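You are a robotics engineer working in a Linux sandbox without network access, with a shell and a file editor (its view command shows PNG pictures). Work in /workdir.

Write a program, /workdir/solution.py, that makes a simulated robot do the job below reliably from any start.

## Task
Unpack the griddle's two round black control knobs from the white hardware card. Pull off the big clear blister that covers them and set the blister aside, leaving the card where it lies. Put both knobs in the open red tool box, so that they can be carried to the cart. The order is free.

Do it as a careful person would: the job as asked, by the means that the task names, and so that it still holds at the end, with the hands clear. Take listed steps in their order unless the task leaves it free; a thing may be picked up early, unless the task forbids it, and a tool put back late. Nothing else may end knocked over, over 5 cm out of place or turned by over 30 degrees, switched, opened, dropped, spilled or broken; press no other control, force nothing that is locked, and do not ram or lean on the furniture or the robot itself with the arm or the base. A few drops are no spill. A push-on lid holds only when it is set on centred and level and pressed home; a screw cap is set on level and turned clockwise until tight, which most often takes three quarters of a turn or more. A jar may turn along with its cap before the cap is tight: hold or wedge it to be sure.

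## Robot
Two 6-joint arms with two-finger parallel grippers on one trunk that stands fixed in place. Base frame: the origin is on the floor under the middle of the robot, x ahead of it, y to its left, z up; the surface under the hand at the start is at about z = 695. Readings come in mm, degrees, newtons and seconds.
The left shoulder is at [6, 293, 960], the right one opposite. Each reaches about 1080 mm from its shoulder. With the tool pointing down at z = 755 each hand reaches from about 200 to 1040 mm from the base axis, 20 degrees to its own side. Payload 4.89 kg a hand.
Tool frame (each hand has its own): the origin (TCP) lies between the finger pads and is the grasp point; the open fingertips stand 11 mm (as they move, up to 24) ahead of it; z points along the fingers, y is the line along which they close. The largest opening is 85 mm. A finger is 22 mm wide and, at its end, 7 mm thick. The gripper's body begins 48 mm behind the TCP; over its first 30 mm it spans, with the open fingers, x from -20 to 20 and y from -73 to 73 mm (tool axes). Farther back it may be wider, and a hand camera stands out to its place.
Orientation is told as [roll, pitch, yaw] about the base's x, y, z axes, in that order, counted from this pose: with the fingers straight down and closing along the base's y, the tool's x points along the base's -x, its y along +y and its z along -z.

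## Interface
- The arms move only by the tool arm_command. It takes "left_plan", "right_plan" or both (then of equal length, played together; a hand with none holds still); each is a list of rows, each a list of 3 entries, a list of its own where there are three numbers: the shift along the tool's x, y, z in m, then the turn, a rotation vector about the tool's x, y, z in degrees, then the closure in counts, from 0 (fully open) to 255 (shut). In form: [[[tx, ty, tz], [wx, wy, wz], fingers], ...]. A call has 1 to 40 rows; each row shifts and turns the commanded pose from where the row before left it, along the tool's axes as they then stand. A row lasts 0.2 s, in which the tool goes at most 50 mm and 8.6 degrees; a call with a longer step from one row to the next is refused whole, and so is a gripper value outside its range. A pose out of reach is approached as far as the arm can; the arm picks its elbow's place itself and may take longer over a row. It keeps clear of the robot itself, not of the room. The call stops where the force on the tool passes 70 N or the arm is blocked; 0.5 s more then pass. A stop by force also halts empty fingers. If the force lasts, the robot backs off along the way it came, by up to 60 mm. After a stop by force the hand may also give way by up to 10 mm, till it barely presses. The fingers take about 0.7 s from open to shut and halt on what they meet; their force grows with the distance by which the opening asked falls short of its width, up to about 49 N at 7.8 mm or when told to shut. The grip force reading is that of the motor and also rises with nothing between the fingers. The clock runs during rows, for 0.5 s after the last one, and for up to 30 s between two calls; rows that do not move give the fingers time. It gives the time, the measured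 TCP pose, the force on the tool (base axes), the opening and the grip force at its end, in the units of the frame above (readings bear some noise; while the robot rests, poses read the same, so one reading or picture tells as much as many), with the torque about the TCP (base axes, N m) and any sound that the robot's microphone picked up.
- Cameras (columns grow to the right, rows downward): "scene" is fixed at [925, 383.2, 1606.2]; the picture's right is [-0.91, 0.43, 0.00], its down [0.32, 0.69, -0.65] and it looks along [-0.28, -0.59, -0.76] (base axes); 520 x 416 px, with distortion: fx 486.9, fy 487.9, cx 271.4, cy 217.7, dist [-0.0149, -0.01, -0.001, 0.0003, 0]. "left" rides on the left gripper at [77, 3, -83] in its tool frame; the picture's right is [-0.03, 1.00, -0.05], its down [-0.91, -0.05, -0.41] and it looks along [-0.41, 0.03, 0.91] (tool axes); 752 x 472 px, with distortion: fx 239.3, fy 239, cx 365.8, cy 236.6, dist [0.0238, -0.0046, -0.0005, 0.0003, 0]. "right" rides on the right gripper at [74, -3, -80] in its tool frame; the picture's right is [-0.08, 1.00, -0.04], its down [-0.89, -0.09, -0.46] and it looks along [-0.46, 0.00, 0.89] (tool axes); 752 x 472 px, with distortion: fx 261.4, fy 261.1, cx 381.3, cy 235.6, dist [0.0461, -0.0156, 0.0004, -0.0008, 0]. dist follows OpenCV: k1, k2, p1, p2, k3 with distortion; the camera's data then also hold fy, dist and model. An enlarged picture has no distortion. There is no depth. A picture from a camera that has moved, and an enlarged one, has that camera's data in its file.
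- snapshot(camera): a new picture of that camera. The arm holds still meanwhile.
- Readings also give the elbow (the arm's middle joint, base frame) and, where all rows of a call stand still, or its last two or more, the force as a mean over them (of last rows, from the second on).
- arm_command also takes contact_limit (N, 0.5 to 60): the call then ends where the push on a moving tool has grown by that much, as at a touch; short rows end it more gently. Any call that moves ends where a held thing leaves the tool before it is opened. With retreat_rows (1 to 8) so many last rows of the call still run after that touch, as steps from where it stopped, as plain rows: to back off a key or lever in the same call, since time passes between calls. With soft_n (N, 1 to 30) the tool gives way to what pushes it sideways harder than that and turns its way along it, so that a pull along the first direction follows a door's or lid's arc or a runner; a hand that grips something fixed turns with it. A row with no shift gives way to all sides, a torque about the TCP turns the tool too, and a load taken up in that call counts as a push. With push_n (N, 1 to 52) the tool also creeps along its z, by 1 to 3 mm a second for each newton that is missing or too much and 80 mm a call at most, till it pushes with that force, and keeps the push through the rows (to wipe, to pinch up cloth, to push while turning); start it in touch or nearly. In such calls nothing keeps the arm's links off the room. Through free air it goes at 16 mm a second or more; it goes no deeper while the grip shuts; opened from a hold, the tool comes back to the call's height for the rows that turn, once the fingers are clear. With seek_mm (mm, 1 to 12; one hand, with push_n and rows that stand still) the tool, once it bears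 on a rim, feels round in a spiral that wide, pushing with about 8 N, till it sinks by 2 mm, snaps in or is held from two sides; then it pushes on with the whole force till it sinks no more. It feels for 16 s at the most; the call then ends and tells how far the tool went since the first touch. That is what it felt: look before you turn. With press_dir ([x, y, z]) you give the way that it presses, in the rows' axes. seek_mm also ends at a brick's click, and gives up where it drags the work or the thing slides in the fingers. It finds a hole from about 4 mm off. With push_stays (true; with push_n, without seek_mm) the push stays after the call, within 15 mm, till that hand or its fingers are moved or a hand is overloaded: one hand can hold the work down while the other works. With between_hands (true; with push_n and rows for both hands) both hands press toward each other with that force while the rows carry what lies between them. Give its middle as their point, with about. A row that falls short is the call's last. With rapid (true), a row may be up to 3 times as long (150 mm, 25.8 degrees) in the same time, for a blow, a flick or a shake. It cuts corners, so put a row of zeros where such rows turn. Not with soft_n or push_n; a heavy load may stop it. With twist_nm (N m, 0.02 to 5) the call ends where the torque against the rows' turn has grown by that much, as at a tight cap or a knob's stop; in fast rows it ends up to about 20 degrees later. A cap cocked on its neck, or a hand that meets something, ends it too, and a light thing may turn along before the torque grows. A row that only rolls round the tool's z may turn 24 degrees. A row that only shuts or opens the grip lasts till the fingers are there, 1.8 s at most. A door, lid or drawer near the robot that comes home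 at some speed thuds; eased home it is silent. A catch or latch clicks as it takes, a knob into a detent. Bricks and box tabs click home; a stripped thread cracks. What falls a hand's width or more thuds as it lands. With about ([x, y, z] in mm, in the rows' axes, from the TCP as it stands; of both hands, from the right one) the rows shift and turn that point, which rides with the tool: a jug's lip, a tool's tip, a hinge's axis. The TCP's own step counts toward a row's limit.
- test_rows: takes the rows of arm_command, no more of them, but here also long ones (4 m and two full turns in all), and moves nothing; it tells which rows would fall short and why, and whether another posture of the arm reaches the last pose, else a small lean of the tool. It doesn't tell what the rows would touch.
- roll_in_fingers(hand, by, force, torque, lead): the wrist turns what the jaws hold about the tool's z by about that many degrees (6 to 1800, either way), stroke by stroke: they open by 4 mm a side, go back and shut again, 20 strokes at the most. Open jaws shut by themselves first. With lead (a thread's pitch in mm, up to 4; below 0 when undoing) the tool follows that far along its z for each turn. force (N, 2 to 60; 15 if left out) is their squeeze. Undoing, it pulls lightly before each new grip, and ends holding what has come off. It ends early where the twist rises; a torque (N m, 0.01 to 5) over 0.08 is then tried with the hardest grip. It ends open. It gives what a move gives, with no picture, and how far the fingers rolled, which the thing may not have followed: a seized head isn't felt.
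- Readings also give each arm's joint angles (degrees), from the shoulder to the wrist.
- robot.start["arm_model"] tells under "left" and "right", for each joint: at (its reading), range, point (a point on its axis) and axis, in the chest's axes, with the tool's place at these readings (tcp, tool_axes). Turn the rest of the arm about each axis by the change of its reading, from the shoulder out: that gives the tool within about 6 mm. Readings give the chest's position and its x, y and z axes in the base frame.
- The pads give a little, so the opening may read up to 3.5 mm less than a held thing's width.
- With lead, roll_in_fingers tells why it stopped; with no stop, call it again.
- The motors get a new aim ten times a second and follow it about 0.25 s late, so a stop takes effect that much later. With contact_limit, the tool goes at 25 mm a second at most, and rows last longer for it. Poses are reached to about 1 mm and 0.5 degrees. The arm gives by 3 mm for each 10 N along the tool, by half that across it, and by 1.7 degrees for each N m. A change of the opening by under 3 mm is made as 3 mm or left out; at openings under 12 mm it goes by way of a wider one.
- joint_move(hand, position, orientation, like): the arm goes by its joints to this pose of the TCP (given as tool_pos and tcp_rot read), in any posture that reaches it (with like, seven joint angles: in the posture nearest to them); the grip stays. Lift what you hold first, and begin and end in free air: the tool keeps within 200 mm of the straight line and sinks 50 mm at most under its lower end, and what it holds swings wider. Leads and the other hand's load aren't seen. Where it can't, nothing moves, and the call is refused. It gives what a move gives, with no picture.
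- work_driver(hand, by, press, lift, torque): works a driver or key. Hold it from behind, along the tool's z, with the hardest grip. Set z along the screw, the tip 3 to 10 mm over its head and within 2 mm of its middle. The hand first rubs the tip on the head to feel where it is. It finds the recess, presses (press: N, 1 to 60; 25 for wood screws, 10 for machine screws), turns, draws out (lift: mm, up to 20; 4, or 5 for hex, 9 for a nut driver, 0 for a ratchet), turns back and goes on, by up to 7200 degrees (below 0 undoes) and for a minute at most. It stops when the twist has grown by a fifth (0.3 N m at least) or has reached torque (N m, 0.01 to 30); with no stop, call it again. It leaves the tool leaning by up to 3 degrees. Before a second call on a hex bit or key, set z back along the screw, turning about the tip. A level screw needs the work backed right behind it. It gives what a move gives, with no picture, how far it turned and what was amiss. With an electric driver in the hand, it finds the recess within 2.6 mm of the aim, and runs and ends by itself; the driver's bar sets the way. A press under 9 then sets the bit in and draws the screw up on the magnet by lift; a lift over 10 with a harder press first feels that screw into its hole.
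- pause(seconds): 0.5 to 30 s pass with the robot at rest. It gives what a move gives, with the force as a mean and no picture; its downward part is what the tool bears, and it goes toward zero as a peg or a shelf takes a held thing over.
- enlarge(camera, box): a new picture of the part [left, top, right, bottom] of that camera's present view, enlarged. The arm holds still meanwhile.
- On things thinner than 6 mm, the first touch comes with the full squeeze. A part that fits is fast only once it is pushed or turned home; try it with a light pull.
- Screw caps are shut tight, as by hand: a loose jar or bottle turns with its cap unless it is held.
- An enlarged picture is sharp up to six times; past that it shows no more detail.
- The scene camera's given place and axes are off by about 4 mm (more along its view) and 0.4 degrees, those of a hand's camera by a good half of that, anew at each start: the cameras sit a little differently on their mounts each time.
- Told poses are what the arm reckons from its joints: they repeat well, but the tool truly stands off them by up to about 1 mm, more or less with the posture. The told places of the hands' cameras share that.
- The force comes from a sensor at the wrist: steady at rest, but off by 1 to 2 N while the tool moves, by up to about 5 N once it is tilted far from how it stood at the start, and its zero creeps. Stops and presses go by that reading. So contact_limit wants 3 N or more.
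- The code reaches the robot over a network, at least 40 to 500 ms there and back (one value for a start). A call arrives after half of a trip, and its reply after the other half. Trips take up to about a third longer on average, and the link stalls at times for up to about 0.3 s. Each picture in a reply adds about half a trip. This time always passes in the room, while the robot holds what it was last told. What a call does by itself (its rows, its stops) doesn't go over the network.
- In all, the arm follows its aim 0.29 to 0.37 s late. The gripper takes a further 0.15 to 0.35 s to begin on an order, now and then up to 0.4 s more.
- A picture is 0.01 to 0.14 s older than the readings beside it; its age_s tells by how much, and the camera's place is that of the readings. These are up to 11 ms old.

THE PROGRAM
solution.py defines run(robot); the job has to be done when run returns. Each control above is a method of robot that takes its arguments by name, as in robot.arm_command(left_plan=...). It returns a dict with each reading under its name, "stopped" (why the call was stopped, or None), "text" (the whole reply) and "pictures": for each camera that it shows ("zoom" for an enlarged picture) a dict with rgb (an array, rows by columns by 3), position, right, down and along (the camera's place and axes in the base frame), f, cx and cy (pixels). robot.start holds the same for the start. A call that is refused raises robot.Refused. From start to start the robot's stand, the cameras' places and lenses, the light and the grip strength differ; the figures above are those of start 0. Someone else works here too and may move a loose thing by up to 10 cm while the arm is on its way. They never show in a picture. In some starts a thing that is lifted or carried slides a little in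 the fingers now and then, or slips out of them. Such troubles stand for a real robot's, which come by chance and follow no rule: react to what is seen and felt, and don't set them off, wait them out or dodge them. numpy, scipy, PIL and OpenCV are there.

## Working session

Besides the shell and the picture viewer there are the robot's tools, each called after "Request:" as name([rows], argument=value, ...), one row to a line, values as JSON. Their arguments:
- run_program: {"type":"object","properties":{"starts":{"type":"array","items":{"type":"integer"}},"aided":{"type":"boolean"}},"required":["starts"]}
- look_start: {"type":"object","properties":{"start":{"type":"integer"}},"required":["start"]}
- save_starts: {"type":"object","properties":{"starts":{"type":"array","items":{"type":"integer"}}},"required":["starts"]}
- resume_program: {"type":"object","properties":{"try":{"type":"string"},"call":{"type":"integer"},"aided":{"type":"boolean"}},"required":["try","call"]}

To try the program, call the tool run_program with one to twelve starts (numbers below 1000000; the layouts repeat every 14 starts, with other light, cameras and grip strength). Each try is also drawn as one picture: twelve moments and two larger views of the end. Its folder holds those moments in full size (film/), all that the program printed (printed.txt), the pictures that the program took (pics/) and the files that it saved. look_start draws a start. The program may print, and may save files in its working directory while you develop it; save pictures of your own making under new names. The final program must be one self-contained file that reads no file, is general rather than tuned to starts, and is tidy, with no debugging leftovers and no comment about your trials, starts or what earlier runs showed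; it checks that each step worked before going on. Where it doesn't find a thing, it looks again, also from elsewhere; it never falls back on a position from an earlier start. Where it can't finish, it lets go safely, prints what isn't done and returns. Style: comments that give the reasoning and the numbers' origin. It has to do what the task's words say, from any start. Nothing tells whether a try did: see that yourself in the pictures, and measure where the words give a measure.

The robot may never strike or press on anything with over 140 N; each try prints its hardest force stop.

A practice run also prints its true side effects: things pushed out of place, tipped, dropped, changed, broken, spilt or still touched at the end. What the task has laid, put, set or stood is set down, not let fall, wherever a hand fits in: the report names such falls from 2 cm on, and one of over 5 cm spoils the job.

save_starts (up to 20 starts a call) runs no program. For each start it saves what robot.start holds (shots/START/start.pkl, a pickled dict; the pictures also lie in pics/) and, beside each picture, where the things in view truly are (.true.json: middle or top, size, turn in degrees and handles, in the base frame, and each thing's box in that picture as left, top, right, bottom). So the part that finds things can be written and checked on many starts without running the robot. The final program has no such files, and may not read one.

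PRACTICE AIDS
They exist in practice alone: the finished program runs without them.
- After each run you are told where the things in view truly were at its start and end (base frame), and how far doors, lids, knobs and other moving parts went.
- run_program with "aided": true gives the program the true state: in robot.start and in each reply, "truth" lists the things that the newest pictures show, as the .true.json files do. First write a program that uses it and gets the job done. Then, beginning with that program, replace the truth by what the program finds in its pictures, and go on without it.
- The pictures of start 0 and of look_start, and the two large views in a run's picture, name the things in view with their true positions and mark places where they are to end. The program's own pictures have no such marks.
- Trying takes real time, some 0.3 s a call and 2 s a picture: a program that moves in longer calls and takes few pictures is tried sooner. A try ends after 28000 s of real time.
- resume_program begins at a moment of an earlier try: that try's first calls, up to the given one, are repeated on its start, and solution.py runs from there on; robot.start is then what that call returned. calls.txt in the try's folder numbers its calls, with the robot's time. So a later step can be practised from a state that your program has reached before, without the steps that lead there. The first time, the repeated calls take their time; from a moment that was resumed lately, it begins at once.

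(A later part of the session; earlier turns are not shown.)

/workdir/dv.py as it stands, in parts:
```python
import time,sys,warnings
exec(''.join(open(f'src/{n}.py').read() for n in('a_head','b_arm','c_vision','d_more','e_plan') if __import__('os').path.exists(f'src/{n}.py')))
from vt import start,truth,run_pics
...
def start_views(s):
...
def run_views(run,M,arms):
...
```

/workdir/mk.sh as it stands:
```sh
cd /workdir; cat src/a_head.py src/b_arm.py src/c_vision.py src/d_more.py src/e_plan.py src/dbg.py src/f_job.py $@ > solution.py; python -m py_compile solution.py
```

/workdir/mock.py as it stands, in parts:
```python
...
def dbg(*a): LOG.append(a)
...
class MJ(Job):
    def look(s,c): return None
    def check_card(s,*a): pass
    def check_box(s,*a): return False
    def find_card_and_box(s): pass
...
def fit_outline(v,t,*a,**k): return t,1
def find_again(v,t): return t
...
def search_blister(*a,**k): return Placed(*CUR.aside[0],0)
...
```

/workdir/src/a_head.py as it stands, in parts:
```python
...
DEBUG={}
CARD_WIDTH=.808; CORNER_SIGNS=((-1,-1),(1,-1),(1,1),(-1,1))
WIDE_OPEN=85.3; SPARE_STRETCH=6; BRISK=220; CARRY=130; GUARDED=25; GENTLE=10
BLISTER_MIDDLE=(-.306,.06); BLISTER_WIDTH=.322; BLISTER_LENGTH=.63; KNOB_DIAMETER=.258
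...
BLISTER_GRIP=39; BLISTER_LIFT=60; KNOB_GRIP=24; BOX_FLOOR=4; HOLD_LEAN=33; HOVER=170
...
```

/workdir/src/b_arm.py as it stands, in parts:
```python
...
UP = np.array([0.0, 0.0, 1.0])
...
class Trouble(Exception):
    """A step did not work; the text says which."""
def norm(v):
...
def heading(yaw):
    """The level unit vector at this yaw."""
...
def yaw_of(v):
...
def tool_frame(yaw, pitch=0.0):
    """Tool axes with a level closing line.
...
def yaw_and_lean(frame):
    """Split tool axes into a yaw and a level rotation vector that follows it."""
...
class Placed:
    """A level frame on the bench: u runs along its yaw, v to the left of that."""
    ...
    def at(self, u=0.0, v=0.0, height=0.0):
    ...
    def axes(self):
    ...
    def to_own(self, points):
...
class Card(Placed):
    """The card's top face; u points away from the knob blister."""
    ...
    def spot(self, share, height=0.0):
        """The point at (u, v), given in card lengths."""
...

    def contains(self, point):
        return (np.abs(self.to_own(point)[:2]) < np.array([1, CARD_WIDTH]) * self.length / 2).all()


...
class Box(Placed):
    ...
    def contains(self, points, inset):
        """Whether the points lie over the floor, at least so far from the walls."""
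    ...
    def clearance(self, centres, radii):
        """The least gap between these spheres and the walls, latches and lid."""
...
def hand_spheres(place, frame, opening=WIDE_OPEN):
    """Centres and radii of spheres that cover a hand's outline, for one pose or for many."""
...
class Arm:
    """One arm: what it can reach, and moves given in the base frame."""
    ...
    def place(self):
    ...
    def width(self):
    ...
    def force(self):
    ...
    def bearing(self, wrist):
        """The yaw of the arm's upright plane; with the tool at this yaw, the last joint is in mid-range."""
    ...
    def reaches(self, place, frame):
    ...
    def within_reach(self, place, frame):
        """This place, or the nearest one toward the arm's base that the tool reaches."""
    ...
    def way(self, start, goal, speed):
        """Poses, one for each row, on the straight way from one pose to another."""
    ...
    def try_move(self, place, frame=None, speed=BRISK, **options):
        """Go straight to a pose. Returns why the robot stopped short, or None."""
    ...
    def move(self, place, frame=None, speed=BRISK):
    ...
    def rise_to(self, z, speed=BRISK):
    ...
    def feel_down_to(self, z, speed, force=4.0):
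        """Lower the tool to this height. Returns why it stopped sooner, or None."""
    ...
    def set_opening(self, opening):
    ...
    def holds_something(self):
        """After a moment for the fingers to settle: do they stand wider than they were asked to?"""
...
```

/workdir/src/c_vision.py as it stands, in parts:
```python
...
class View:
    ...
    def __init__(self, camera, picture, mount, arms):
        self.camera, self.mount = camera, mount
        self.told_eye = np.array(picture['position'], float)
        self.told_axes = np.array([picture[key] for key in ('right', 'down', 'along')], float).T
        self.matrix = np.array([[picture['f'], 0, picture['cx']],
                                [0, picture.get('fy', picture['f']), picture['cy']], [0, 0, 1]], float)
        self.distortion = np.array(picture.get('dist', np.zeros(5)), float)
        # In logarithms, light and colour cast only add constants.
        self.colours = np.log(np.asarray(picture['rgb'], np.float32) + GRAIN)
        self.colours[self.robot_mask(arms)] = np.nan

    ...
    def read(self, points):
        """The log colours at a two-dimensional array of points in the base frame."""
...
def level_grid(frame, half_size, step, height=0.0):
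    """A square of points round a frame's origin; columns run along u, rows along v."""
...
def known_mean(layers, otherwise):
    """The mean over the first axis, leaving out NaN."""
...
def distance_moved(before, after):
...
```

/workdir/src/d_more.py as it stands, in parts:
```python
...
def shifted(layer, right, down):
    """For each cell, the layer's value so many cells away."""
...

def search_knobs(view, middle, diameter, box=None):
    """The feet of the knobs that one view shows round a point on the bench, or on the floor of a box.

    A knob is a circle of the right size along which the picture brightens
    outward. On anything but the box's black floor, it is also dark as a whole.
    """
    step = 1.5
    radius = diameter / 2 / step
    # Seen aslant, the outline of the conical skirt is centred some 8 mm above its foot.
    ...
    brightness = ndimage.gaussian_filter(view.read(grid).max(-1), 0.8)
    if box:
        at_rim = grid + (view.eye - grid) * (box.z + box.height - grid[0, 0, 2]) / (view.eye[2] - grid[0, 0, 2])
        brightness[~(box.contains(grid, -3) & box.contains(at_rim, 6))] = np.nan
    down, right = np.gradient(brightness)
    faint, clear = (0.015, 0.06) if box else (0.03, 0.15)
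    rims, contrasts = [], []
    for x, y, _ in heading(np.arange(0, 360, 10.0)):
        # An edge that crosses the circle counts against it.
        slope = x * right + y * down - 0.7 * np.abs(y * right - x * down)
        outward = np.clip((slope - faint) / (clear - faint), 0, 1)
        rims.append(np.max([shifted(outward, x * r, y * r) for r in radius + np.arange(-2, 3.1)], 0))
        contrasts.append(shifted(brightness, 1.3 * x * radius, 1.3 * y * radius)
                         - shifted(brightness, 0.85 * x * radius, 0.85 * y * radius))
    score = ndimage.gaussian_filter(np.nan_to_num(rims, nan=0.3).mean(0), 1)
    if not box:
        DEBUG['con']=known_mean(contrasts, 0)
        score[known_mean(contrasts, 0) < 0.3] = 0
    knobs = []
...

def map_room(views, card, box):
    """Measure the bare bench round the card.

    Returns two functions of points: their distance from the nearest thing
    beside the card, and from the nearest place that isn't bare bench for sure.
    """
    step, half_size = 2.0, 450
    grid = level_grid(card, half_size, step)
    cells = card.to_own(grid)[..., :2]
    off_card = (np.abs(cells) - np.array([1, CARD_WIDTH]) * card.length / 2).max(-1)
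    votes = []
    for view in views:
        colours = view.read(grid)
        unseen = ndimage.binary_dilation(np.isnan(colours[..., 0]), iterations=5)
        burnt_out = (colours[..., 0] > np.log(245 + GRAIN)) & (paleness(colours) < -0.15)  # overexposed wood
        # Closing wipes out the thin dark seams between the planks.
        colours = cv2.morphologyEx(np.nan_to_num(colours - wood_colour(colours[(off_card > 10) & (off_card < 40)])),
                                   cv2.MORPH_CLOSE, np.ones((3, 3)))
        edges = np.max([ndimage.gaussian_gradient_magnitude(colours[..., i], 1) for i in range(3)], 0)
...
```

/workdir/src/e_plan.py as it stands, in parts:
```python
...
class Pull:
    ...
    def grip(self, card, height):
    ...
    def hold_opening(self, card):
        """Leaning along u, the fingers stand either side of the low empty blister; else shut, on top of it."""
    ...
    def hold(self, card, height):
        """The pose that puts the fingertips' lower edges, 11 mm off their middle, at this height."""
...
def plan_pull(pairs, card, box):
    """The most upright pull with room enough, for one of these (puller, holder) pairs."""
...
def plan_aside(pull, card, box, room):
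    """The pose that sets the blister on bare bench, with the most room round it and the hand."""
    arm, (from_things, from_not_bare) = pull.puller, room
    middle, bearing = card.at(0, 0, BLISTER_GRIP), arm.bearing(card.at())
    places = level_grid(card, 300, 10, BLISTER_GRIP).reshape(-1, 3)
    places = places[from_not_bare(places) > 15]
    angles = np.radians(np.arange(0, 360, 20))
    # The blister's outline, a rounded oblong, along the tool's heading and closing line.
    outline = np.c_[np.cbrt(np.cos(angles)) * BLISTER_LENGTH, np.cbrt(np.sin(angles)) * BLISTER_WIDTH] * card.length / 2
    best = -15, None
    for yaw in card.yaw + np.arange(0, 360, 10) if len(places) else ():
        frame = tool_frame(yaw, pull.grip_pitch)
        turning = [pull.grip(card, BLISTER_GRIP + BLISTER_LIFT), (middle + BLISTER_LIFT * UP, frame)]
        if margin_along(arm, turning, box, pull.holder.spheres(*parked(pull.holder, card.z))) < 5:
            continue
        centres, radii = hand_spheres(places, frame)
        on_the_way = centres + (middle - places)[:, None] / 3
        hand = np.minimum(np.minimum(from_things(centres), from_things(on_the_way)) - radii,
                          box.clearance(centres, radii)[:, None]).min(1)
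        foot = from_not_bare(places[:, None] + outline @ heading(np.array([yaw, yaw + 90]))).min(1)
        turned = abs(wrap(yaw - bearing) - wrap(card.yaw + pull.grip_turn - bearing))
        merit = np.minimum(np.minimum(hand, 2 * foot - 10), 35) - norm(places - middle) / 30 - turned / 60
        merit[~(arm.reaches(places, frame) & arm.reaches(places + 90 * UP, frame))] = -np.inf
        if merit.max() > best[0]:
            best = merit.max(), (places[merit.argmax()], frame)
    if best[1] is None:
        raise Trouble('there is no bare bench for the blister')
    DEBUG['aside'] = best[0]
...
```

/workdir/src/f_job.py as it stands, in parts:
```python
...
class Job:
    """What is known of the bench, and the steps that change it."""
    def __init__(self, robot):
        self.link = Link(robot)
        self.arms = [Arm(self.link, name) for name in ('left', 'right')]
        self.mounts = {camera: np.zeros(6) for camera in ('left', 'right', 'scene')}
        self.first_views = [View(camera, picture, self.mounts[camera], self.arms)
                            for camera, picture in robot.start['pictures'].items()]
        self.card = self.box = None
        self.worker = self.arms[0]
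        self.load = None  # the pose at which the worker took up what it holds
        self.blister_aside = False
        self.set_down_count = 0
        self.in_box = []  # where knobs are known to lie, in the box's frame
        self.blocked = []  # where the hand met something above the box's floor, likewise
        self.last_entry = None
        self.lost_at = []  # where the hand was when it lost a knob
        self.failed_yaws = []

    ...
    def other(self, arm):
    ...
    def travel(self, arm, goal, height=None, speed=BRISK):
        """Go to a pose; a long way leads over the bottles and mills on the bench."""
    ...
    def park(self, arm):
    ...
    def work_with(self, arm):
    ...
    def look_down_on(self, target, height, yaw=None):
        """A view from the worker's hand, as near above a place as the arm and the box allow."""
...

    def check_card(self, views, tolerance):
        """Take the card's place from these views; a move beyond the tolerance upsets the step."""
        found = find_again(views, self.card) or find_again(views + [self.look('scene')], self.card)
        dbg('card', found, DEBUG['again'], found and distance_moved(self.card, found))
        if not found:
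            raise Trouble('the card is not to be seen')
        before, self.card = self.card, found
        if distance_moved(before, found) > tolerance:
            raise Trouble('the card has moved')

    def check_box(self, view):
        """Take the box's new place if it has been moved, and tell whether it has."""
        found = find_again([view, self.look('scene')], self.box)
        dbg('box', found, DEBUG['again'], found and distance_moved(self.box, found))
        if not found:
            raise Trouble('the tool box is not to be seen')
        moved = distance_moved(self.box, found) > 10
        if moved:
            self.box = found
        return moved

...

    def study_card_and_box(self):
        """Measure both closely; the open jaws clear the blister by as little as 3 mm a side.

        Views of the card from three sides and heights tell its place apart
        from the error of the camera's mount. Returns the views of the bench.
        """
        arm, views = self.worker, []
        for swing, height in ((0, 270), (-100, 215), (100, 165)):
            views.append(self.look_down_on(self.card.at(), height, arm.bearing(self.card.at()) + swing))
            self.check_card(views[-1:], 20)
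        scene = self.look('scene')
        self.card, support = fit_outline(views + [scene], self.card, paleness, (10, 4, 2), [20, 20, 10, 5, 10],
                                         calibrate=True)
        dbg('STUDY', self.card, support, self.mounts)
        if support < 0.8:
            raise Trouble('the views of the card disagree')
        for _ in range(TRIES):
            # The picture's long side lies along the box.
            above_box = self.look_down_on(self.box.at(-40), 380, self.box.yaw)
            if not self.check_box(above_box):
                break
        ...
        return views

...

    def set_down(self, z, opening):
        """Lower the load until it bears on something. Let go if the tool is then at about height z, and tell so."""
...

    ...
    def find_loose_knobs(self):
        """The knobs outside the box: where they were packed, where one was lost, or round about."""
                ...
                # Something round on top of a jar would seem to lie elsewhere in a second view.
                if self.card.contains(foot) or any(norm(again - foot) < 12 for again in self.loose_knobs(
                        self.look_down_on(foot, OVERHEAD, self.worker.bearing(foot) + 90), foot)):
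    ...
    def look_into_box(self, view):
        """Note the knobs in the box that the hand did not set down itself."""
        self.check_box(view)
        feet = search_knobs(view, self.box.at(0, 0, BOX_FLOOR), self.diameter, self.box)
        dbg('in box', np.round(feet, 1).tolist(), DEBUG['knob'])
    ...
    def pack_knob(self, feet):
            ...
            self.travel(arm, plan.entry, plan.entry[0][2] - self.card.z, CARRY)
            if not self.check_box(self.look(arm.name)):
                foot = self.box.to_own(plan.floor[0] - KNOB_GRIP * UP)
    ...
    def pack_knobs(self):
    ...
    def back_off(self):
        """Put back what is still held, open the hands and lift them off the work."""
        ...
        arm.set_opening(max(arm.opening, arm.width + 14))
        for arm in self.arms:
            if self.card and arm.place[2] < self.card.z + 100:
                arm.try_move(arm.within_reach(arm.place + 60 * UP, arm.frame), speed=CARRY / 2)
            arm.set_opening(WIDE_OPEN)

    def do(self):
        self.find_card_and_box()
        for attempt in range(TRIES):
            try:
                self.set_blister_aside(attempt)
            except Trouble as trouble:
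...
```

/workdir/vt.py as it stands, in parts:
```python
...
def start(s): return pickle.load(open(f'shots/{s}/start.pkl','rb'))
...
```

View /workdir/v/a.png

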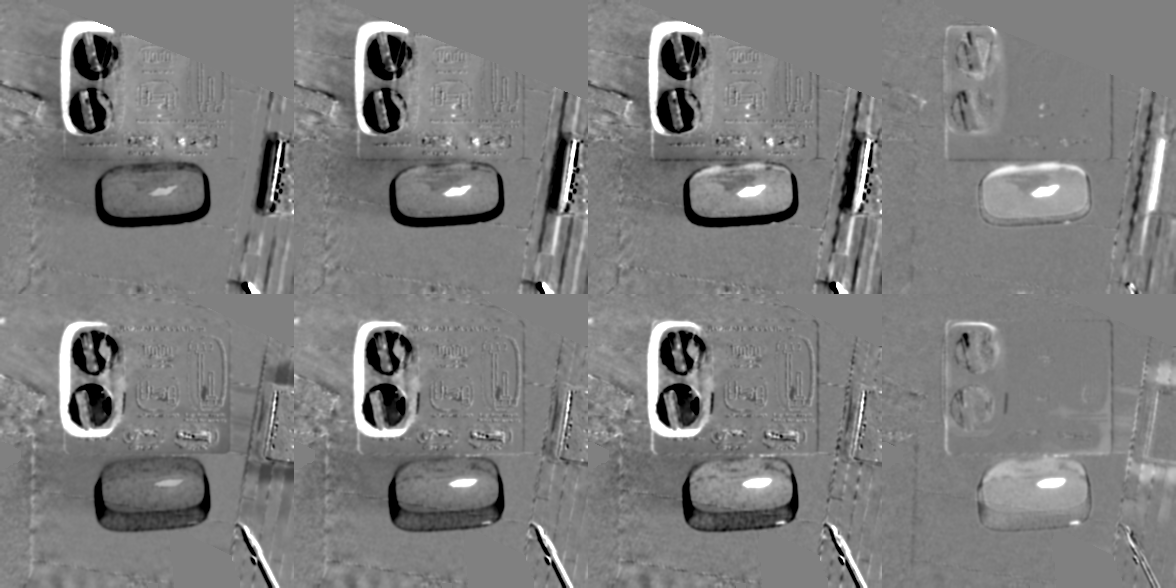

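```bash
cd /workdir && python - <<'E'
import re
def sub(p,a,b):
    s=open(p).read(); assert s.count(a)==1,(p,a,s.count(a)); open(p,'w').write(s.replace(a,b))
def between(p,a,b,new):
    s=open(p).read(); i=s.index(a); j=s.index(b,i); open(p,'w').write(s[:i]+new+s[j:])
open('ed.py','w').write('''def sub(p,a,b):
    p='src/'+p+'.py';s=open(p).read(); assert s.count(a)==1,(p,a,s.count(a)); open(p,'w').write(s.replace(a,b))
def between(p,a,b,new):
    p='src/'+p+'.py';s=open(p).read(); i=s.index(a); j=s.index(b,i) if b else len(s); open(p,'w').write(s[:i]+new+s[j:])
''')
from ed import *
sub('c_vision','''        self.camera, self.mount = camera, mount
''','''        self.camera, self.mount = camera, mount
        self.hand_poses = {arm.name: arm.aim for arm in arms}
''')
sub('b_arm','''    def contains(self, point):
        return (np.abs(self.to_own(point)[:2]) < np.array([1, CARD_WIDTH]) * self.length / 2).all()
''','''    def distance(self, points):
        """How far the points lie outside the card's edges; negative on the card."""
        return (np.abs(self.to_own(points)[..., :2]) - np.array([1, CARD_WIDTH]) * self.length / 2).max(-1)

    def blister_outline(self, yaw):
        """Points round the blister's foot, from its middle, when its length lies along this yaw."""
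        x, y, _ = heading(np.arange(0, 360, 10.0)).T
        radius = self.length / 2 / (x ** 4 + y ** 4) ** 0.25  # a rounded oblong
        return np.c_[x * BLISTER_LENGTH * radius, y * BLISTER_WIDTH * radius] @ heading(np.array([yaw, yaw + 90]))
''')
between('e_plan',"    angles = np.radians(np.arange(0, 360, 20))","    best = -15, None","")
sub('e_plan',"outline @ heading(np.array([yaw, yaw + 90])))","card.blister_outline(yaw))")
between('d_more',"    cells = card.to_own(grid)[..., :2]","    votes = []","    off_card = card.distance(grid)\n")
sub('d_more','def map_room(','''def search_blister(pairs, card):
    """Where the blister lies now, with u along its length; None if it shows in no new place.

    It is too clear to be told in one picture. But each pair holds two views
    from the same pose, before the pull and now, and their difference darkens
    along its outline: at the foot on the near side, at the shoulder on the far one.
    """
    step = 2.0
    best = DEBUG.get('bthr', 0.45), None
    for lift in (0, 10, 20):  # it may have fallen onto the small blisters
        grid = level_grid(card, 330, step, lift)
        slopes = [[np.gradient(ndimage.gaussian_filter((now.read(level) - before.read(level))[..., 0], 0.8))
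                   for level in (grid, grid + BLISTER_SHOULDER * UP)] for before, now in pairs]
        sights = [(now.eye - grid).astype(np.float32) for _, now in pairs]
        steps = []
        for x, y, _ in heading(np.arange(0, 360, 15.0)):
            layers = []
            for (foot, shoulder), sight in zip(slopes, sights):
                down, right = np.where(sight @ ([x, y, 0] @ card.axes()) > 0, foot, shoulder)
                layers.append(np.clip(slope_toward(x, y, right, down) / 0.012 - 0.3, 0, 1))
            steps.append(known_mean(layers, 0.2))
        for yaw in range(0, 180, 5):
            outline = card.blister_outline(yaw) / step
            normals = yaw_of(np.roll(outline, -1, 0) - np.roll(outline, 1, 0)) - 90
            score = np.mean([shifted(steps[round(normal / 15) % 24], x, y)
                             for normal, (x, y, _) in zip(normals, outline)], 0)
            _, top, _, (column, row) = cv2.minMaxLoc(np.nan_to_num(score))
            DEBUG.setdefault('bl', []).append((top, *card.to_own(grid[row, column]), yaw))
            if top > best[0]:
                best = top, Placed(*grid[row, column], card.yaw + yaw)
    DEBUG['blister'] = best[0]
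    return best[1]


def map_room(''')
sub('d_more','''def search_knobs(''','''def slope_toward(x, y, right, down):
    """How steeply a layer with these slopes rises along (x, y). A slope across that way counts against it."""
    return x * right + y * down - 0.7 * np.abs(y * right - x * down)


def search_knobs(''')
sub('d_more','''        # An edge that crosses the circle counts against it.
        slope = x * right + y * down - 0.7 * np.abs(y * right - x * down)
        outward = np.clip((slope - faint)''','''        outward = np.clip((slope_toward(x, y, right, down) - faint)''')
open('src/a_head.py','a').write('BLISTER_SHOULDER=28\n')
E
cat > t12.py <<'E'
from dv import *
V,M,arms=start_views(3);R=run_views('010_start3',M,arms)
c=Card(637.5,-22.6,793,139.6,248.5)
for sh in (20,25,30,35):
  BLISTER_SHOULDER=sh
  for P in ([(6,15),(0,16)],[(6,15),(0,16),(1,17),(2,18)]):
    DEBUG['bl']=[];t=time.time();DEBUG['bthr']=0;b=search_blister([(R[i],R[j]) for i,j in P],c);print(sh,np.round(astuple(b),1),round(DEBUG['blister'],2),round(time.time()-t,1))
for P in ([(15,6),(16,0)],[(9,16),(10,17)]):
    b=search_blister([(R[i],R[j]) for i,j in P],c);print(np.round(astuple(b),1),round(DEBUG['blister'],2))
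print(c.spot(BLISTER_MIDDLE))
E
python t12.py
```

```text
20 [723.4  90.7 803.  144.6] 0.78 1.5
20 [724.5  95.1 803.  144.6] 0.73 1.8
25 [723.4  90.7 803.  144.6] 0.78 1.5
25 [724.5  95.1 803.  144.6] 0.73 1.7
30 [723.4  90.7 803.  144.6] 0.78 1.3
30 [724.5  95.1 803.  144.6] 0.73 1.6
35 [723.4  90.7 803.  144.6] 0.78 1.3
35 [724.5  95.1 803.  144.6] 0.73 1.7
[684.8 -81.2 803.  229.6] 0.71
[491.9 182.8 803.  304.6] 0.55
[685.74466672 -83.23822156 793.        ]
```

```bash
cd /workdir && python - <<'E'
from ed import *
sub('f_job','''        self.blister_aside = False
        self.set_down_count''','''        self.bench_views = []  # from above, with the blister still in its place
        self.pull = self.aside = None
        self.blister_loose = False
        self.set_down_count''')
between('f_job','    def study_card_and_box','    def set_down(self','''    def calibrate_on_card(self, views, z_doubt):
        """Views from several sides and heights tell the card's place apart from the error of the camera's mount."""
        self.card, support = fit_outline(views, self.card, paleness, (10, 4, 2), [20, 20, z_doubt, 5, 10], calibrate=True)
        dbg('STUDY', self.card, support, self.mounts[self.worker.name])
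        self.box.z = self.card.z - 1
        if support < 0.8:
            raise Trouble('the views of the card disagree')

    def study_card_and_box(self):
        """Measure both closely; the open jaws clear the blister by as little as 3 mm a side."""
        views = []
        for swing, height in ((0, 270), (-100, 215), (100, 165)):
            views.append(self.look_down_on(self.card.at(), height, self.worker.bearing(self.card.at()) + swing))
            # Only from the first view on must the card stay where it is.
            self.check_card(views[-1], 20 if swing else np.inf)
        self.calibrate_on_card(views + [self.look('scene')], z_doubt=10)
        # The picture's long side lies along the box.
        box_views = [self.look_down_on(self.box.at(-40), 380, self.box.yaw), self.look('scene')]
        if self.box_has_moved(box_views, 30):
            raise Trouble('the tool box has moved')
        self.box, support = fit_outline(views + box_views, self.box, blackness, (30, 15, 6), [15, 15, 1, 4, 15, 25, 10])
        dbg('STUDY', self.box, support)
        return views

    # ---- The blister

    def prepare_pull(self):
        """Choose the hands' parts, and a place for the blister while the view is still free."""
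        pull = plan_pull([self.arms, self.arms[::-1]], self.card, self.box)
        self.work_with(pull.puller)
        views = self.study_card_and_box()
        pull = plan_pull([(pull.puller, pull.holder)], self.card, self.box)
        dbg('PULL', pull.puller.name, pull.grip_turn, pull.grip_pitch, pull.hold_turn)
        # From above the widest bare patch, the things round it hide none of it.
        places = level_grid(self.card, 250, 10).reshape(-1, 3)
        _, from_not_bare = map_room(views, self.card, self.box)
        patch = places[np.argmax(from_not_bare(places) - norm(places - self.card.at()) / 5)]
        views.append(self.look_down_on(patch, OVERHEAD + 20))
        self.aside = plan_aside(pull, self.card, self.box, map_room(views, self.card, self.box))
        self.pull, self.bench_views = pull, views
        dbg('ASIDE', self.card.to_own(self.aside[0]), yaw_and_lean(self.aside[1])[0] - self.card.yaw, DEBUG['aside'])

    def hold_card_down(self):
        """The card is far lighter than the blister is tight, so it would come up with it."""
        pull, holder = self.pull, self.pull.holder
        holder.opening = pull.hold_opening(self.card)
        self.travel(holder, pull.hold(self.card, 50), OVERHEAD)
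        self.check_card(self.look(pull.puller.name), 6)
        place, frame = pull.hold(self.card, 0)
        holder.move(place + 25 * UP, frame, CARRY)
        if not holder.feel_down_to(place[2] - 15, GENTLE):
            raise Trouble('the holding hand did not feel the card')
        too_high = holder.place[2] + 1 - place[2]  # the arm has given by 1 mm at the touch
        dbg('TOUCH', too_high)
        # Arm and fingers give about 0.6 mm a newton at this lean: 7 mm press with some 12 N.
        holder.move(holder.aim[0] - 7 * UP, speed=GUARDED)
        if not pull.hold_turn and abs(too_high) < 9:  # any higher, a finger stands on the low blister
            self.card.z += too_high  # touch tells the height better than the cameras
            self.calibrate_on_card(self.bench_views, z_doubt=0.2)

    def grip_blister(self, foot_z, squeeze):
        """From above the blister, lower the open jaws over it and shut them by so much under its width."""
        arm = self.worker
        arm.move(np.r_[arm.aim[0][:2], foot_z + 70], speed=CARRY)
        # The blister's shoulders are round: a light touch on one only guides the jaws.
        if arm.feel_down_to(foot_z + BLISTER_GRIP, 1.5 * GENTLE, force=8):
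            if arm.place[2] > foot_z + BLISTER_GRIP + 8:
                raise Trouble('the jaws did not get over the blister')
        arm.set_opening(BLISTER_WIDTH * self.card.length - squeeze)
        self.blister_loose = True  # the squeeze alone may pop it off
        if not arm.holds_something():
            raise Trouble('the blister is not between the jaws')
        self.load = arm.aim

    def pull_blister_off(self, squeeze):
        self.prepare_pull()
        pull, arm = self.pull, self.worker
        self.travel(arm, pull.grip(self.card, HOVER))
        self.hold_card_down()
        arm.move(*pull.grip(self.card, 115))
        self.check_card(self.look(arm.name), 6)
        arm.move(*pull.grip(self.card, 90), CARRY)
        self.grip_blister(self.card.z, squeeze)
        arm.move(arm.aim[0] + 18 * UP, speed=GENTLE)
        # The blister weighs next to nothing, so a lasting pull means that it still sticks.
        if arm.force[2] < -5 or not arm.holds_something():
            raise Trouble('the blister did not come off')
        arm.rise_to(self.card.z + BLISTER_GRIP + BLISTER_LIFT, CARRY / 2)
        pull.holder.move(*pull.hold(self.card, 50), CARRY / 2)
        self.park(pull.holder)

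    def find_blister(self):
        """Where the blister lies, if it isn't in its own place over the knobs."""
        arm, pairs = self.pull.puller, []
        self.work_with(arm)
        for before in self.bench_views[::-1]:
            self.travel(arm, before.hand_poses[arm.name])
            pairs.append((before, self.look(arm.name)))
        blister = search_blister(pairs, self.card)
        dbg('BLISTER', blister, DEBUG['blister'], TRUTH.get('knob blister'))
        return blister

    def take_up_blister(self, blister, squeeze):
        arm = self.worker
        grips = [(blister.at(0, 0, BLISTER_GRIP), tool_frame(blister.yaw + turned, self.pull.grip_pitch))
                 for turned in (0, 180)]
        place, frame = max(grips, key=lambda pose: (arm.reaches(*pose), self.box.clearance(*hand_spheres(*pose))))
        self.travel(arm, (place + 50 * UP, frame))
        self.grip_blister(blister.z, squeeze)
        arm.rise_to(place[2] + BLISTER_LIFT, CARRY / 2)

    def carry_blister_aside(self):
        arm, (place, frame) = self.worker, self.aside
        # Turning over the card's middle sweeps over nothing that stands on the bench.
        arm.move(self.card.at(0, 0, BLISTER_GRIP + BLISTER_LIFT), frame, CARRY)
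        arm.move(np.r_[place[:2], arm.aim[0][2]], speed=CARRY)
        if not self.set_down(self.card.z + BLISTER_GRIP, WIDE_OPEN):
            raise Trouble('something lies where the blister was to go')
        arm.rise_to(self.card.z + BLISTER_GRIP + 90, CARRY / 2)

    def remove_blister(self):
        for attempt in range(2 + TRIES):
            # 4 mm under its width is about the lightest grip that these jaws have; thin plastic wants no more.
            squeeze = 4 + attempt / 2
            try:
                blister = self.find_blister() if self.blister_loose else None
                if not blister:
                    self.pull_blister_off(squeeze)
                elif self.card.distance(blister.at() + self.card.blister_outline(blister.yaw)).min() < 10:
                    self.take_up_blister(blister, squeeze)
                else:
                    return  # it slipped out over the bench, and lies well aside
                self.carry_blister_aside()
                return
            except Trouble as trouble:
                print(f'Trying again: {trouble}.')
                self.back_off()
        raise Trouble('the blister could not be set aside, and the knobs are not in the tool box')

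''')
between('f_job','''        for attempt in range(TRIES):
            try:
                self.set_blister_aside''','        self.lost_at = []\n        self.pack_knobs','        self.remove_blister()\n')
sub('f_job','''    def check_card(self, views, tolerance):
        """Take the card's place from these views; a move beyond the tolerance upsets the step."""
        found = find_again(views, self.card) or find_again(views + [self.look('scene')], self.card)''','''    def check_card(self, view, tolerance):
        """Take the card's place from this view; a move beyond the tolerance upsets the step."""
        found = find_again([view], self.card) or find_again([view, self.look('scene')], self.card)''')
sub('f_job','''    def check_box(self, view):
        """Take the box's new place if it has been moved, and tell whether it has."""
        found = find_again([view, self.look('scene')], self.box)''','''    def box_has_moved(self, views, tolerance):
        """Take the box's new place if it has been moved, and tell whether it has."""
        found = find_again(views, self.box)''')
sub('f_job','distance_moved(self.box, found) > 10','distance_moved(self.box, found) > tolerance')
sub('f_job','        self.check_box(view)\n',"        self.box_has_moved([view, self.look('scene')], 10)\n")
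sub('f_job','self.check_box(self.look(arm.name))',"self.box_has_moved([self.look(arm.name), self.look('scene')], 10)")
sub('f_job','self.card.contains(foot)','self.card.distance(foot) < 0')
sub('f_job','''        for arm in self.arms:
            if self.card and arm.place[2] < self.card.z + 100:
                arm.try_move(arm.within_reach(arm.place + 60 * UP, arm.frame), speed=CARRY / 2)
            arm.set_opening(WIDE_OPEN)
''','''        for low in (arm, self.other(arm)):
            if self.card and low.place[2] < self.card.z + 100:
                low.try_move(low.within_reach(low.place + 60 * UP, low.frame), speed=CARRY / 2)
        arm.opening = WIDE_OPEN
''')
s=open('mock.py').read()
s=s.replace("def check_box(s,*a): return False","def box_has_moved(s,*a): return False\n    blister_aside=False\n    def pack_knobs(s): s.blister_aside=True;Job.pack_knobs(s)")
open('mock.py','w').write(s)
E
cat > src/x_dropb.py <<'E'

# dev: let go of the blister part way, to practise the recovery
_tm=Arm.try_move;_S={}
_run=run
def run(robot):
    _S['k']=int(abs(robot.start['left_tool_pos'][0]*10)+abs(robot.start['right_tool_pos'][1]*10));_S['n']=0
    _run(robot)
_cb=Job.carry_blister_aside
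def _carry(s):
    _S['n']+=1
    if _S['n']>3: return _cb(s)
    r=np.random.default_rng(_S['k']+_S['n']);arm=s.worker;place,frame=s.aside
    a=s.pull.grip(s.card,99);m=(s.card.at(0,0,99),frame);e=(np.r_[place[:2],m[0][2]],frame)
    w=arm.way(a,m,25) if _S['n']<3 else arm.way(m,e,25)
    f=r.uniform(*{1:(0,.25),2:(.25,1),3:(0,.7)}[_S['n']])
    arm.move(*w[int(f*len(w))],CARRY);arm.set_opening(WIDE_OPEN);dbg('DROP',_S['n'],f)
    raise Trouble('test drop')
Job.carry_blister_aside=_carry
def _pk2(s): s.find_blister();dbg(s.find_loose_knobs())
Job.pack_knobs=_pk2
E
sh mk.sh src/x_dropb.py && python mock.py 0 3 0; sed -i 's/  BLISTER_SHOULDER=sh/  import dv;dv.BLISTER_SHOULDER=sh/' t12.py; python t12.py; pip list 2>/dev/null | grep -i -E "flake|lint"
```

```text
0 0 ok {'spare': 6, 'box': 21, 'gap': 12} [('right', 90, 0, 0)] [('r', 10, [-12, 21]), ('r', 0, [None, 21])] 191 3.5
1 1 ok {'spare': 13, 'box': 23, 'gap': 10} [('left', 90, 20, 0)] [('l', 0, [25, None]), ('l', 0, [25, None])] 191 6.4
2 2 ok {'spare': 6, 'box': 18, 'gap': 20} [('right', 90, 0, 0)] [('r', 30, [-4, 13]), ('r', 30, [-1, 14])] 194 2.8
Counter({'ok': 3})
20 [723.2  93.5 813.  144.6] 0.76 1.4
20 [723.2  93.5 813.  144.6] 0.73 1.8
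25 [723.4  90.7 813.  144.6] 0.78 1.5
25 [722.1  89.2 813.  144.6] 0.75 1.7
30 [724.7  92.2 803.  144.6] 0.82 1.5
30 [724.7  92.2 803.  144.6] 0.79 1.7
35 [723.4  90.7 803.  144.6] 0.85 1.4
35 [721.9  92.  803.  144.6] 0.81 1.7
[684.8 -81.2 793.  229.6] 0.71
[485.8 169.5 813.  309.6] 0.51
[685.74466672 -83.23822156 793.        ]
```

```bash
cd /workdir && sed -i 's/BLISTER_SHOULDER=28/BLISTER_SHOULDER=36/' src/a_head.py && sh mk.sh src/x_dropb.py
```

```text
(no output)
```

Request:
run_program(starts=[0,1,5], aided=true)

```text
start 0: the program ran to its end; ended at 334 s after 147 calls; force stops 0; side effects: none; picture: runs/011_start0/film.png
truly, at the start (base frame, mm): hardware card middle [590.0, -81.0, 710.0], turned 138.0 degrees; control knob middle [608.0, -156.0, 715.0], turned 138.0 degrees; tool box middle [959.0, -199.0, 760.0], turned -46.0 degrees; control knob middle [650.0, -110.0, 715.0], turned 142.0 degrees; lid middle [714.0, -456.0, 784.0], turned 66.0 degrees; shear pin blister middle [585.0, 4.0, 705.0], turned 138.0 degrees; shear pin middle [588.0, 3.0, 701.0], turned -44.0 degrees; cotter pin blister middle [633.0, -40.0, 700.0], turned 138.0 degrees; sprung leg of the cotter pin middle [633.0, -39.0, 697.0], turned to -0.0 degrees (shut 0.0, open 12.0); cotter pin middle [634.0, -39.0, 697.0], turned -22.0 degrees; knob blister middle [629.0, -133.0, 718.0], turned 138.0 degrees; spice jar middle [714.0, -456.0, 742.0], turned 66.0 degrees; left tool box latch middle [799.0, -203.0, 788.0], turned to 80.0 degrees (shut 0.0, open 80.0); lid middle [711.0, -728.0, 945.0], turned 129.0 degrees; penlight battery middle [599.0, -309.0, 702.0], turned 7.0 degrees; shelf screw middle [696.0, -361.0, 699.0], turned 114.0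 degrees
truly, at the end (base frame, mm): hardware card middle [593.0, -84.0, 710.0], turned 139.0 degrees; control knob middle [616.0, -162.0, 715.0], turned 139.0 degrees; tool box middle [959.0, -199.0, 760.0], turned -46.0 degrees; control knob middle [655.0, -113.0, 715.0], turned 142.0 degrees; knob blister middle [669.0, 23.0, 729.0], turned -144.0 degrees; cotter pin blister middle [635.0, -42.0, 700.0], turned 139.0 degrees; sprung leg of the cotter pin middle [634.0, -41.0, 697.0], turned to -0.0 degrees (shut 0.0, open 12.0); cotter pin middle [636.0, -42.0, 697.0], turned -24.0 degrees; shear pin blister middle [587.0, 0.0, 705.0], turned 139.0 degrees; shear pin middle [588.0, -1.0, 701.0], turned -40.0 degrees; left tool box latch middle [799.0, -203.0, 788.0], turned to 80.0 degrees (shut 0.0, open 80.0); tank hook middle [715.0, -243.0, 707.0], turned 123.0 degrees; penlight battery middle [673.0, -289.0, 702.0], turned 30.0 degrees; penlight battery middle [599.0, -309.0, 702.0], turned 7.0 degrees; right bench drawer middle [809.0, -120.0, 582.0], slid to 0.0 (shut 0.0, open 311.0); instruction sheet middle [385.0, -222.0, 696.0], its own corners [[551.0, -225.0, 696.0], [429.0, -62.0, 696.0], [219.0, -220.0, 695.0], [341.0, -383.0, 695.0]], 100% lying open
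truly, parts that move: sprung leg of the cotter pin turns from 0 (shut) to 12 (open) degrees: -0 at the start, -0 to -0 on the way, -0 at the end; left tool box latch turns from 0 (shut) to 80 (open) degrees: 80 at the start, 80 to 80 on the way, 80 at the end; tool box lid turns from 0 (shut) to 105 (open) degrees: 105 at the start, 105 to 105 on the way, 105 at the end; right tool box latch turns from 0 (shut) to 80 (open) degrees: 80 at the start, 80 to 80 on the way, 80 at the end; right bench drawer slides from 0 (shut) to 311 (open) mm: 0 at the start, 0 to 0 on the way, 0 at the end
Trying again: test drop.
Trying again: the right arm stopped on its way (stopped in row 5 (right hand): the held thing left the tool; the commanded pose is now the measured one).
Trying again: test drop.
Trying again: the blister is not between the jaws.
Trying again: the blister is not between the jaws.
Trying again: test drop.
Not done: the blister could not be set aside, and the knobs are not in the tool box.

start 1: the program ran to its end; ended at 318 s after 141 calls; force stops 0; side effects: none; picture: runs/011_start1/film.png
truly, at the start (base frame, mm): hardware card middle [421.0, 482.0, 823.0], turned -172.0 degrees; control knob middle [500.0, 443.0, 830.0], turned -172.0 degrees; tool box middle [737.0, 782.0, 878.0], turned 6.0 degrees; control knob middle [491.0, 513.0, 830.0], turned -168.0 degrees; instruction sheet middle [402.0, 200.0, 807.0], its own corners [[505.0, 359.0, 807.0], [273.0, 339.0, 808.0], [299.0, 40.0, 807.0], [531.0, 60.0, 807.0]], 100% lying open; knob blister middle [495.0, 478.0, 832.0], turned -172.0 degrees; cross screwdriver middle [579.0, 236.0, 823.0], turned 77.0 degrees; shear pin blister middle [343.0, 540.0, 818.0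], turned -172.0 degrees; cotter pin blister middle [417.0, 550.0, 812.0], turned -172.0 degrees; shear pin middle [345.0, 542.0, 814.0], turned 6.0 degrees; cotter pin middle [417.0, 552.0, 809.0], turned 42.0 degrees; sprung leg of the cotter pin middle [415.0, 550.0, 809.0], turned to -0.0 degrees (shut 0.0, open 12.0); left tool box latch middle [638.0, 630.0, 908.0], turned to 80.0 degrees (shut 0.0, open 80.0); pliers middle [658.0, 255.0, 816.0], turned 80.0 degrees
truly, at the end (base frame, mm): hardware card middle [417.0, 482.0, 823.0], turned -172.0 degrees; control knob middle [492.0, 442.0, 830.0], turned -173.0 degrees; tool box middle [737.0, 782.0, 878.0], turned 6.0 degrees; control knob middle [487.0, 514.0, 830.0], turned -168.0 degrees; knob blister middle [408.0, 443.0, 832.0], turned -162.0 degrees; cotter pin blister middle [413.0, 551.0, 812.0], turned -172.0 degrees; cotter pin middle [414.0, 552.0, 809.0], turned 41.0 degrees; sprung leg of the cotter pin middle [412.0, 551.0, 809.0], turned to -0.0 degrees (shut 0.0, open 12.0); shear pin blister middle [339.0, 540.0, 818.0], turned -172.0 degrees; shear pin middle [342.0, 542.0, 814.0], turned 7.0 degrees; penlight battery middle [613.0, 421.0, 814.0], turned 106.0 degrees; tank hook middle [633.0, 536.0, 823.0], turned 121.0 degrees; left tool box latch middle [638.0, 630.0, 908.0], turned to 80.0 degrees (shut 0.0, open 80.0); penlight battery middle [669.0, 393.0, 814.0], turned 79.0 degrees; instruction sheet middle [402.0, 200.0, 807.0], its own corners [[505.0, 359.0, 807.0], [273.0, 339.0, 808.0], [299.0, 40.0, 807.0], [531.0, 60.0, 807.0]], 100% lying open; cross screwdriver middle [579.0, 236.0, 823.0], turned 77.0 degrees
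truly, parts that move: sprung leg of the cotter pin turns from 0 (shut) to 12 (open) degrees: -0 at the start, -0 to -0 on the way, -0 at the end; left tool box latch turns from 0 (shut) to 80 (open) degrees: 80 at the start, 80 to 80 on the way, 80 at the end; tool box lid turns from 0 (shut) to 105 (open) degrees: 105 at the start, 105 to 105 on the way, 105 at the end; right tool box latch turns from 0 (shut) to 80 (open) degrees: 80 at the start, 80 to 80 on the way, 80 at the end
Trying again: test drop.
Trying again: the left arm stopped on its way (stopped in row 5 (left hand): the held thing left the tool; the commanded pose is now the measured one).
Trying again: the left arm stopped on its way (stopped in row 5 (left hand): the held thing left the tool; the commanded pose is now the measured one).
Trying again: the jaws did not get over the blister.
Trying again: the jaws did not get over the blister.
Trying again: test drop.
Not done: the blister could not be set aside, and the knobs are not in the tool box.

start 5: the program ran to its end; ended at 243 s after 107 calls; force stops 0; side effects: none; picture: runs/011_start5/film.png
truly, at the start (base frame, mm): hardware card middle [495.0, -435.0, 744.0], turned 89.0 degrees; control knob middle [448.0, -502.0, 749.0], turned 52.0 degrees; tool box middle [758.0, -735.0, 789.0], turned -85.0 degrees; control knob middle [514.0, -503.0, 749.0], turned 93.0 degrees; left tool box latch middle [624.0, -640.0, 815.0], turned to 80.0 degrees (shut 0.0, open 80.0); knob blister middle [481.0, -502.0, 752.0], turned 89.0 degrees; tank hook middle [533.0, -610.0, 742.0], turned 11.0 degrees; penlight battery middle [437.0, -684.0, 736.0], turned 46.0 degrees; shelf screw middle [456.0, -742.0, 734.0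], turned 24.0 degrees; cotter pin blister middle [558.0, -440.0, 734.0], turned 89.0 degrees; shelf screw middle [420.0, -730.0, 734.0], turned 79.0 degrees; cotter pin middle [559.0, -441.0, 731.0], turned -72.0 degrees; sprung leg of the cotter pin middle [558.0, -439.0, 731.0], turned to -0.0 degrees (shut 0.0, open 12.0); penlight battery middle [352.0, -680.0, 736.0], turned -9.0 degrees; shelf screw middle [434.0, -756.0, 734.0], turned 144.0 degrees; right tool box latch middle [644.0, -853.0, 815.0], turned to 80.0 degrees (shut 0.0, open 80.0)
truly, at the end (base frame, mm): hardware card middle [496.0, -435.0, 744.0], turned 89.0 degrees; control knob middle [449.0, -502.0, 749.0], turned 52.0 degrees; tool box middle [758.0, -735.0, 789.0], turned -85.0 degrees; control knob middle [514.0, -502.0, 749.0], turned 93.0 degrees; left tool box latch middle [624.0, -640.0, 815.0], turned to 80.0 degrees (shut 0.0, open 80.0); cotter pin blister middle [559.0, -440.0, 734.0], turned 89.0 degrees; cotter pin middle [559.0, -441.0, 731.0], turned -76.0 degrees; sprung leg of the cotter pin middle [559.0, -439.0, 731.0], turned to -0.0 degrees (shut 0.0, open 12.0); tank hook middle [533.0, -610.0, 742.0], turned 11.0 degrees; shear pin blister middle [560.0, -372.0, 739.0], turned 89.0 degrees; shear pin middle [561.0, -374.0, 735.0], turned -92.0 degrees; penlight battery middle [437.0, -684.0, 736.0], turned 46.0 degrees; knob blister middle [657.0, -435.0, 751.0], turned 172.0 degrees; penlight battery middle [352.0, -680.0, 736.0], turned -9.0 degrees
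truly, parts that move: left tool box latch turns from 0 (shut) to 80 (open) degrees: 80 at the start, 80 to 80 on the way, 80 at the end; sprung leg of the cotter pin turns from 0 (shut) to 12 (open) degrees: -0 at the start, -0 to -0 on the way, -0 at the end; right tool box latch turns from 0 (shut) to 80 (open) degrees: 80 at the start, 80 to 80 on the way, 80 at the end; tool box lid turns from 0 (shut) to 105 (open) degrees: 105 at the start, 105 to 105 on the way, 105 at the end; right bench drawer slides from 0 (shut) to 321 (open) mm: 0 at the start, 0 to 0 on the way, 0 at the end
Trying again: test drop.
Trying again: test drop.
Trying again: test drop.
Done.
```

```bash
cd /workdir && cat > t13.py <<'E'
import re,sys,ast
for r in sys.argv[1:]:
    print(r);L=open(f'runs/{r}/log.txt').read().split('\n')
    for i,l in enumerate(L):
        if l.startswith('BLISTER'):
            a,b=l.split(' [{');t=ast.literal_eval('[{'+b)[0]
            n=[round(float(x),2 if abs(float(x))<1 else None) for x in re.findall(r'-?\d+\.\d+',a)]
            print(' BL',n,t['centre'],t['yaw'],'tilt',t['tilt'],t['foot_top_z'])
            for m in L[i+1:i+9]:
                g=re.match(r'(\d+) \S+ \w \d+ \[.*?, .*?, (.*?)\] .* F (\[.*?\]) w (\S+) (\S+)(.*?)#',m)
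                if g and (float(g[4])<84 or g[6].strip()): print('    ',g[1],g[2],g[3],g[4],g[5],g[6][-75:-40] if 'left the' in g[6] else g[6][-8:])
                if not g: break
        if l.startswith(('DROP','TOUCH')): print(' ',l[:12])
        if l.startswith('STUDY Card'): print('  S',re.sub(r'(\.\d\d)\d+',r'\1',l.split(')')[-1]))
E
python t13.py 011_start0 011_start1 011_start5
```

```text
011_start0
  S  1.0 [ 0.8 -1.4 -1.2  0.1  0.1  0. ]
  TOUCH -0.646
  S  1.0 [ 0.8 -1.6 -0.3  0.1  0.1 -0. ]
  DROP 1 0.085
 BL [607, -131, 706, 228, 0.53] [600.0, -124.0, 742.0] 129.0 tilt 49 [696.0, 788.0]
     57 751.5 [1.4, -1.7, 4.7] 67.7 22.0   
     58 751.6 [1.5, -1.9, 4.7] 67.7 21.4   
     59 776.8 [-0.7, -0.3, -0.8] 61.9 0.1 : the held thing left the tool; the
     60 777.0 [0.2, 0.0, 0.1] 61.9 0.3   
 BL [635, -148, 696, 233, 0.69] [635.0, -149.0, 722.0] 139.0 tilt 5 [695.0, 749.0]
     78 735.9 [-0.2, 0.0, 3.2] 70.6 38.8   
     79 735.9 [-0.2, 0.0, 3.2] 70.6 39.1   
     80 795.4 [0.3, -0.3, -0.8] 70.6 37.9   
     81 795.0 [0.6, -1.0, 0.1] 67.3 25.7   
  DROP 2 0.447
 BL [579, -89, 706, 248, 0.73] [580.0, -89.0, 732.0] -20.0 tilt 10 [699.0, 765.0]
     101 744.1 [-0.7, -0.4, 0.4] 62.3 2.4 : the held thing left the tool; the
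     102 744.3 [-0.7, -0.3, 0.4] 62.3 1.9   
     103 744.3 [-0.4, -0.3, 0.7] 76.3 0.1   
     104 803.4 [-0.1, -0.3, -0.3] 76.3 0.0   
 BL [580, -92, 696, 248, 0.77] [580.0, -93.0, 727.0] -22.0 tilt 9 [696.0, 757.0]
     120 735.0 [0.5, -1.2, 3.6] 62.6 5.3   
     121 735.0 [0.7, -1.4, 3.6] 62.6 5.0   
     122 733.0 [0.7, -0.4, 0.7] 76.3 0.1   
     123 790.9 [-0.4, -0.8, -0.9] 76.3 0.0   
 BL [580, -92, 696, 248, 0.81] [580.0, -94.0, 727.0] -22.0 tilt 9 [696.0, 757.0]
     139 733.9 [-0.2, -1.1, 3.0] 63.4 6.3   
     140 733.9 [0.1, -1.3, 3.1] 63.4 6.4   
     141 792.5 [-0.1, -0.3, -0.5] 62.3 6.5   
     142 792.3 [-0.2, -0.7, -0.1] 61.6 3.8   
  DROP 3 0.449
011_start1
  S  0.99 [ 0.1 -0.2 -0.4  0.  -0.  -0. ]
  TOUCH 3.0200
  S  0.99 [ 0.2  0.5 -1.2  0.  -0.  -0.1]
  DROP 1 0.210
 BL [477, 482, 819, 268, 0.57] [477.0, 481.0, 844.0] 178.0 tilt 20 [808.0, 880.0]
     56 865.1 [-1.1, -0.9, 3.3] 85.2 0.3 : TOUCH 
     57 869.6 [-0.8, -1.5, 12.6] 75.6 19.4   
     58 869.6 [-0.2, -1.1, 12.4] 75.6 19.7   
     59 891.6 [-0.3, -0.1, 0.4] 79.6 2.0 : the held thing left the tool; the
     60 891.7 [-0.4, 0.1, 0.4] 72.8 0.0   
 BL [479, 483, 819, 268, 0.57] [480.0, 482.0, 844.0] 178.0 tilt 20 [808.0, 880.0]
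     77 865.0 [-0.7, 0.0, 2.3] 85.2 0.2 : TOUCH 
     78 870.7 [-0.5, -0.6, 15.3] 74.8 12.7   
     79 870.7 [-0.6, -0.2, 15.2] 74.8 12.5   
     80 893.1 [-0.1, -0.2, 1.0] 82.0 0.0 : the held thing left the tool; the
     81 893.1 [-0.4, -0.3, 0.9] 72.4 0.0   
 BL [481, 483, 819, 268, 0.54] [480.0, 484.0, 844.0] 178.0 tilt 20 [808.0, 880.0]
     98 866.1 [-0.7, 0.0, 2.4] 85.2 0.2 : TOUCH 
 BL [483, 483, 819, 268, 0.52] [483.0, 484.0, 844.0] 178.0 tilt 20 [808.0, 880.0]
     115 866.4 [-0.6, 0.5, 2.8] 85.2 0.4 : TOUCH 
 BL [481, 485, 809, 273, 0.45] [484.0, 484.0, 844.0] 178.0 tilt 20 [808.0, 880.0]
     133 847.1 [0.2, 0.6, 1.5] 79.2 40.2   
     134 847.1 [-0.2, 0.6, 1.5] 79.2 40.1   
     135 906.4 [-0.3, 0.5, 0.2] 79.2 40.5   
     136 906.4 [0.2, 0.5, 0.6] 78.8 40.1   
  DROP 2 0.825
011_start5
  S  1.0 [-1.2 -1.6 -1.2  0.1 -0.1 -0. ]
  TOUCH -4.477
  S  1.0 [-1.2 -3.1  2.1  0.1 -0.1 -0.1]
  DROP 1 0.202
 BL [473, -501, 730, 189, 0.73] [471.0, -500.0, 756.0] 99.0 tilt 3 [730.0, 781.0]
     56 771.4 [-0.1, 0.2, 0.8] 71.5 37.0   
     57 771.3 [-0.2, -0.2, 1.3] 71.5 36.3   
     58 831.1 [-0.4, 0.3, 0.4] 71.5 36.0   
     59 830.6 [-0.4, 0.2, 0.3] 71.5 35.9   
  DROP 2 0.445
 BL [430, -442, 740, 224, 0.57] [430.0, -443.0, 775.0] -51.0 tilt 31 [729.0, 821.0]
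     77 784.5 [-1.2, 0.4, 8.5] 70.8 28.6   
     78 784.5 [-0.8, 0.2, 8.0] 70.8 28.5   
     79 841.2 [-0.5, 0.0, 0.7] 70.8 27.4   
     80 830.9 [0.0, 0.0, 0.5] 70.8 27.4   
  DROP 3 0.174
 BL [658, -436, 740, 264, 0.5] [657.0, -435.0, 751.0] 172.0 tilt 180 [729.0, 773.0]
 BL [658, -436, 740, 264, 0.49] [657.0, -435.0, 751.0] 172.0 tilt 180 [729.0, 773.0]
```

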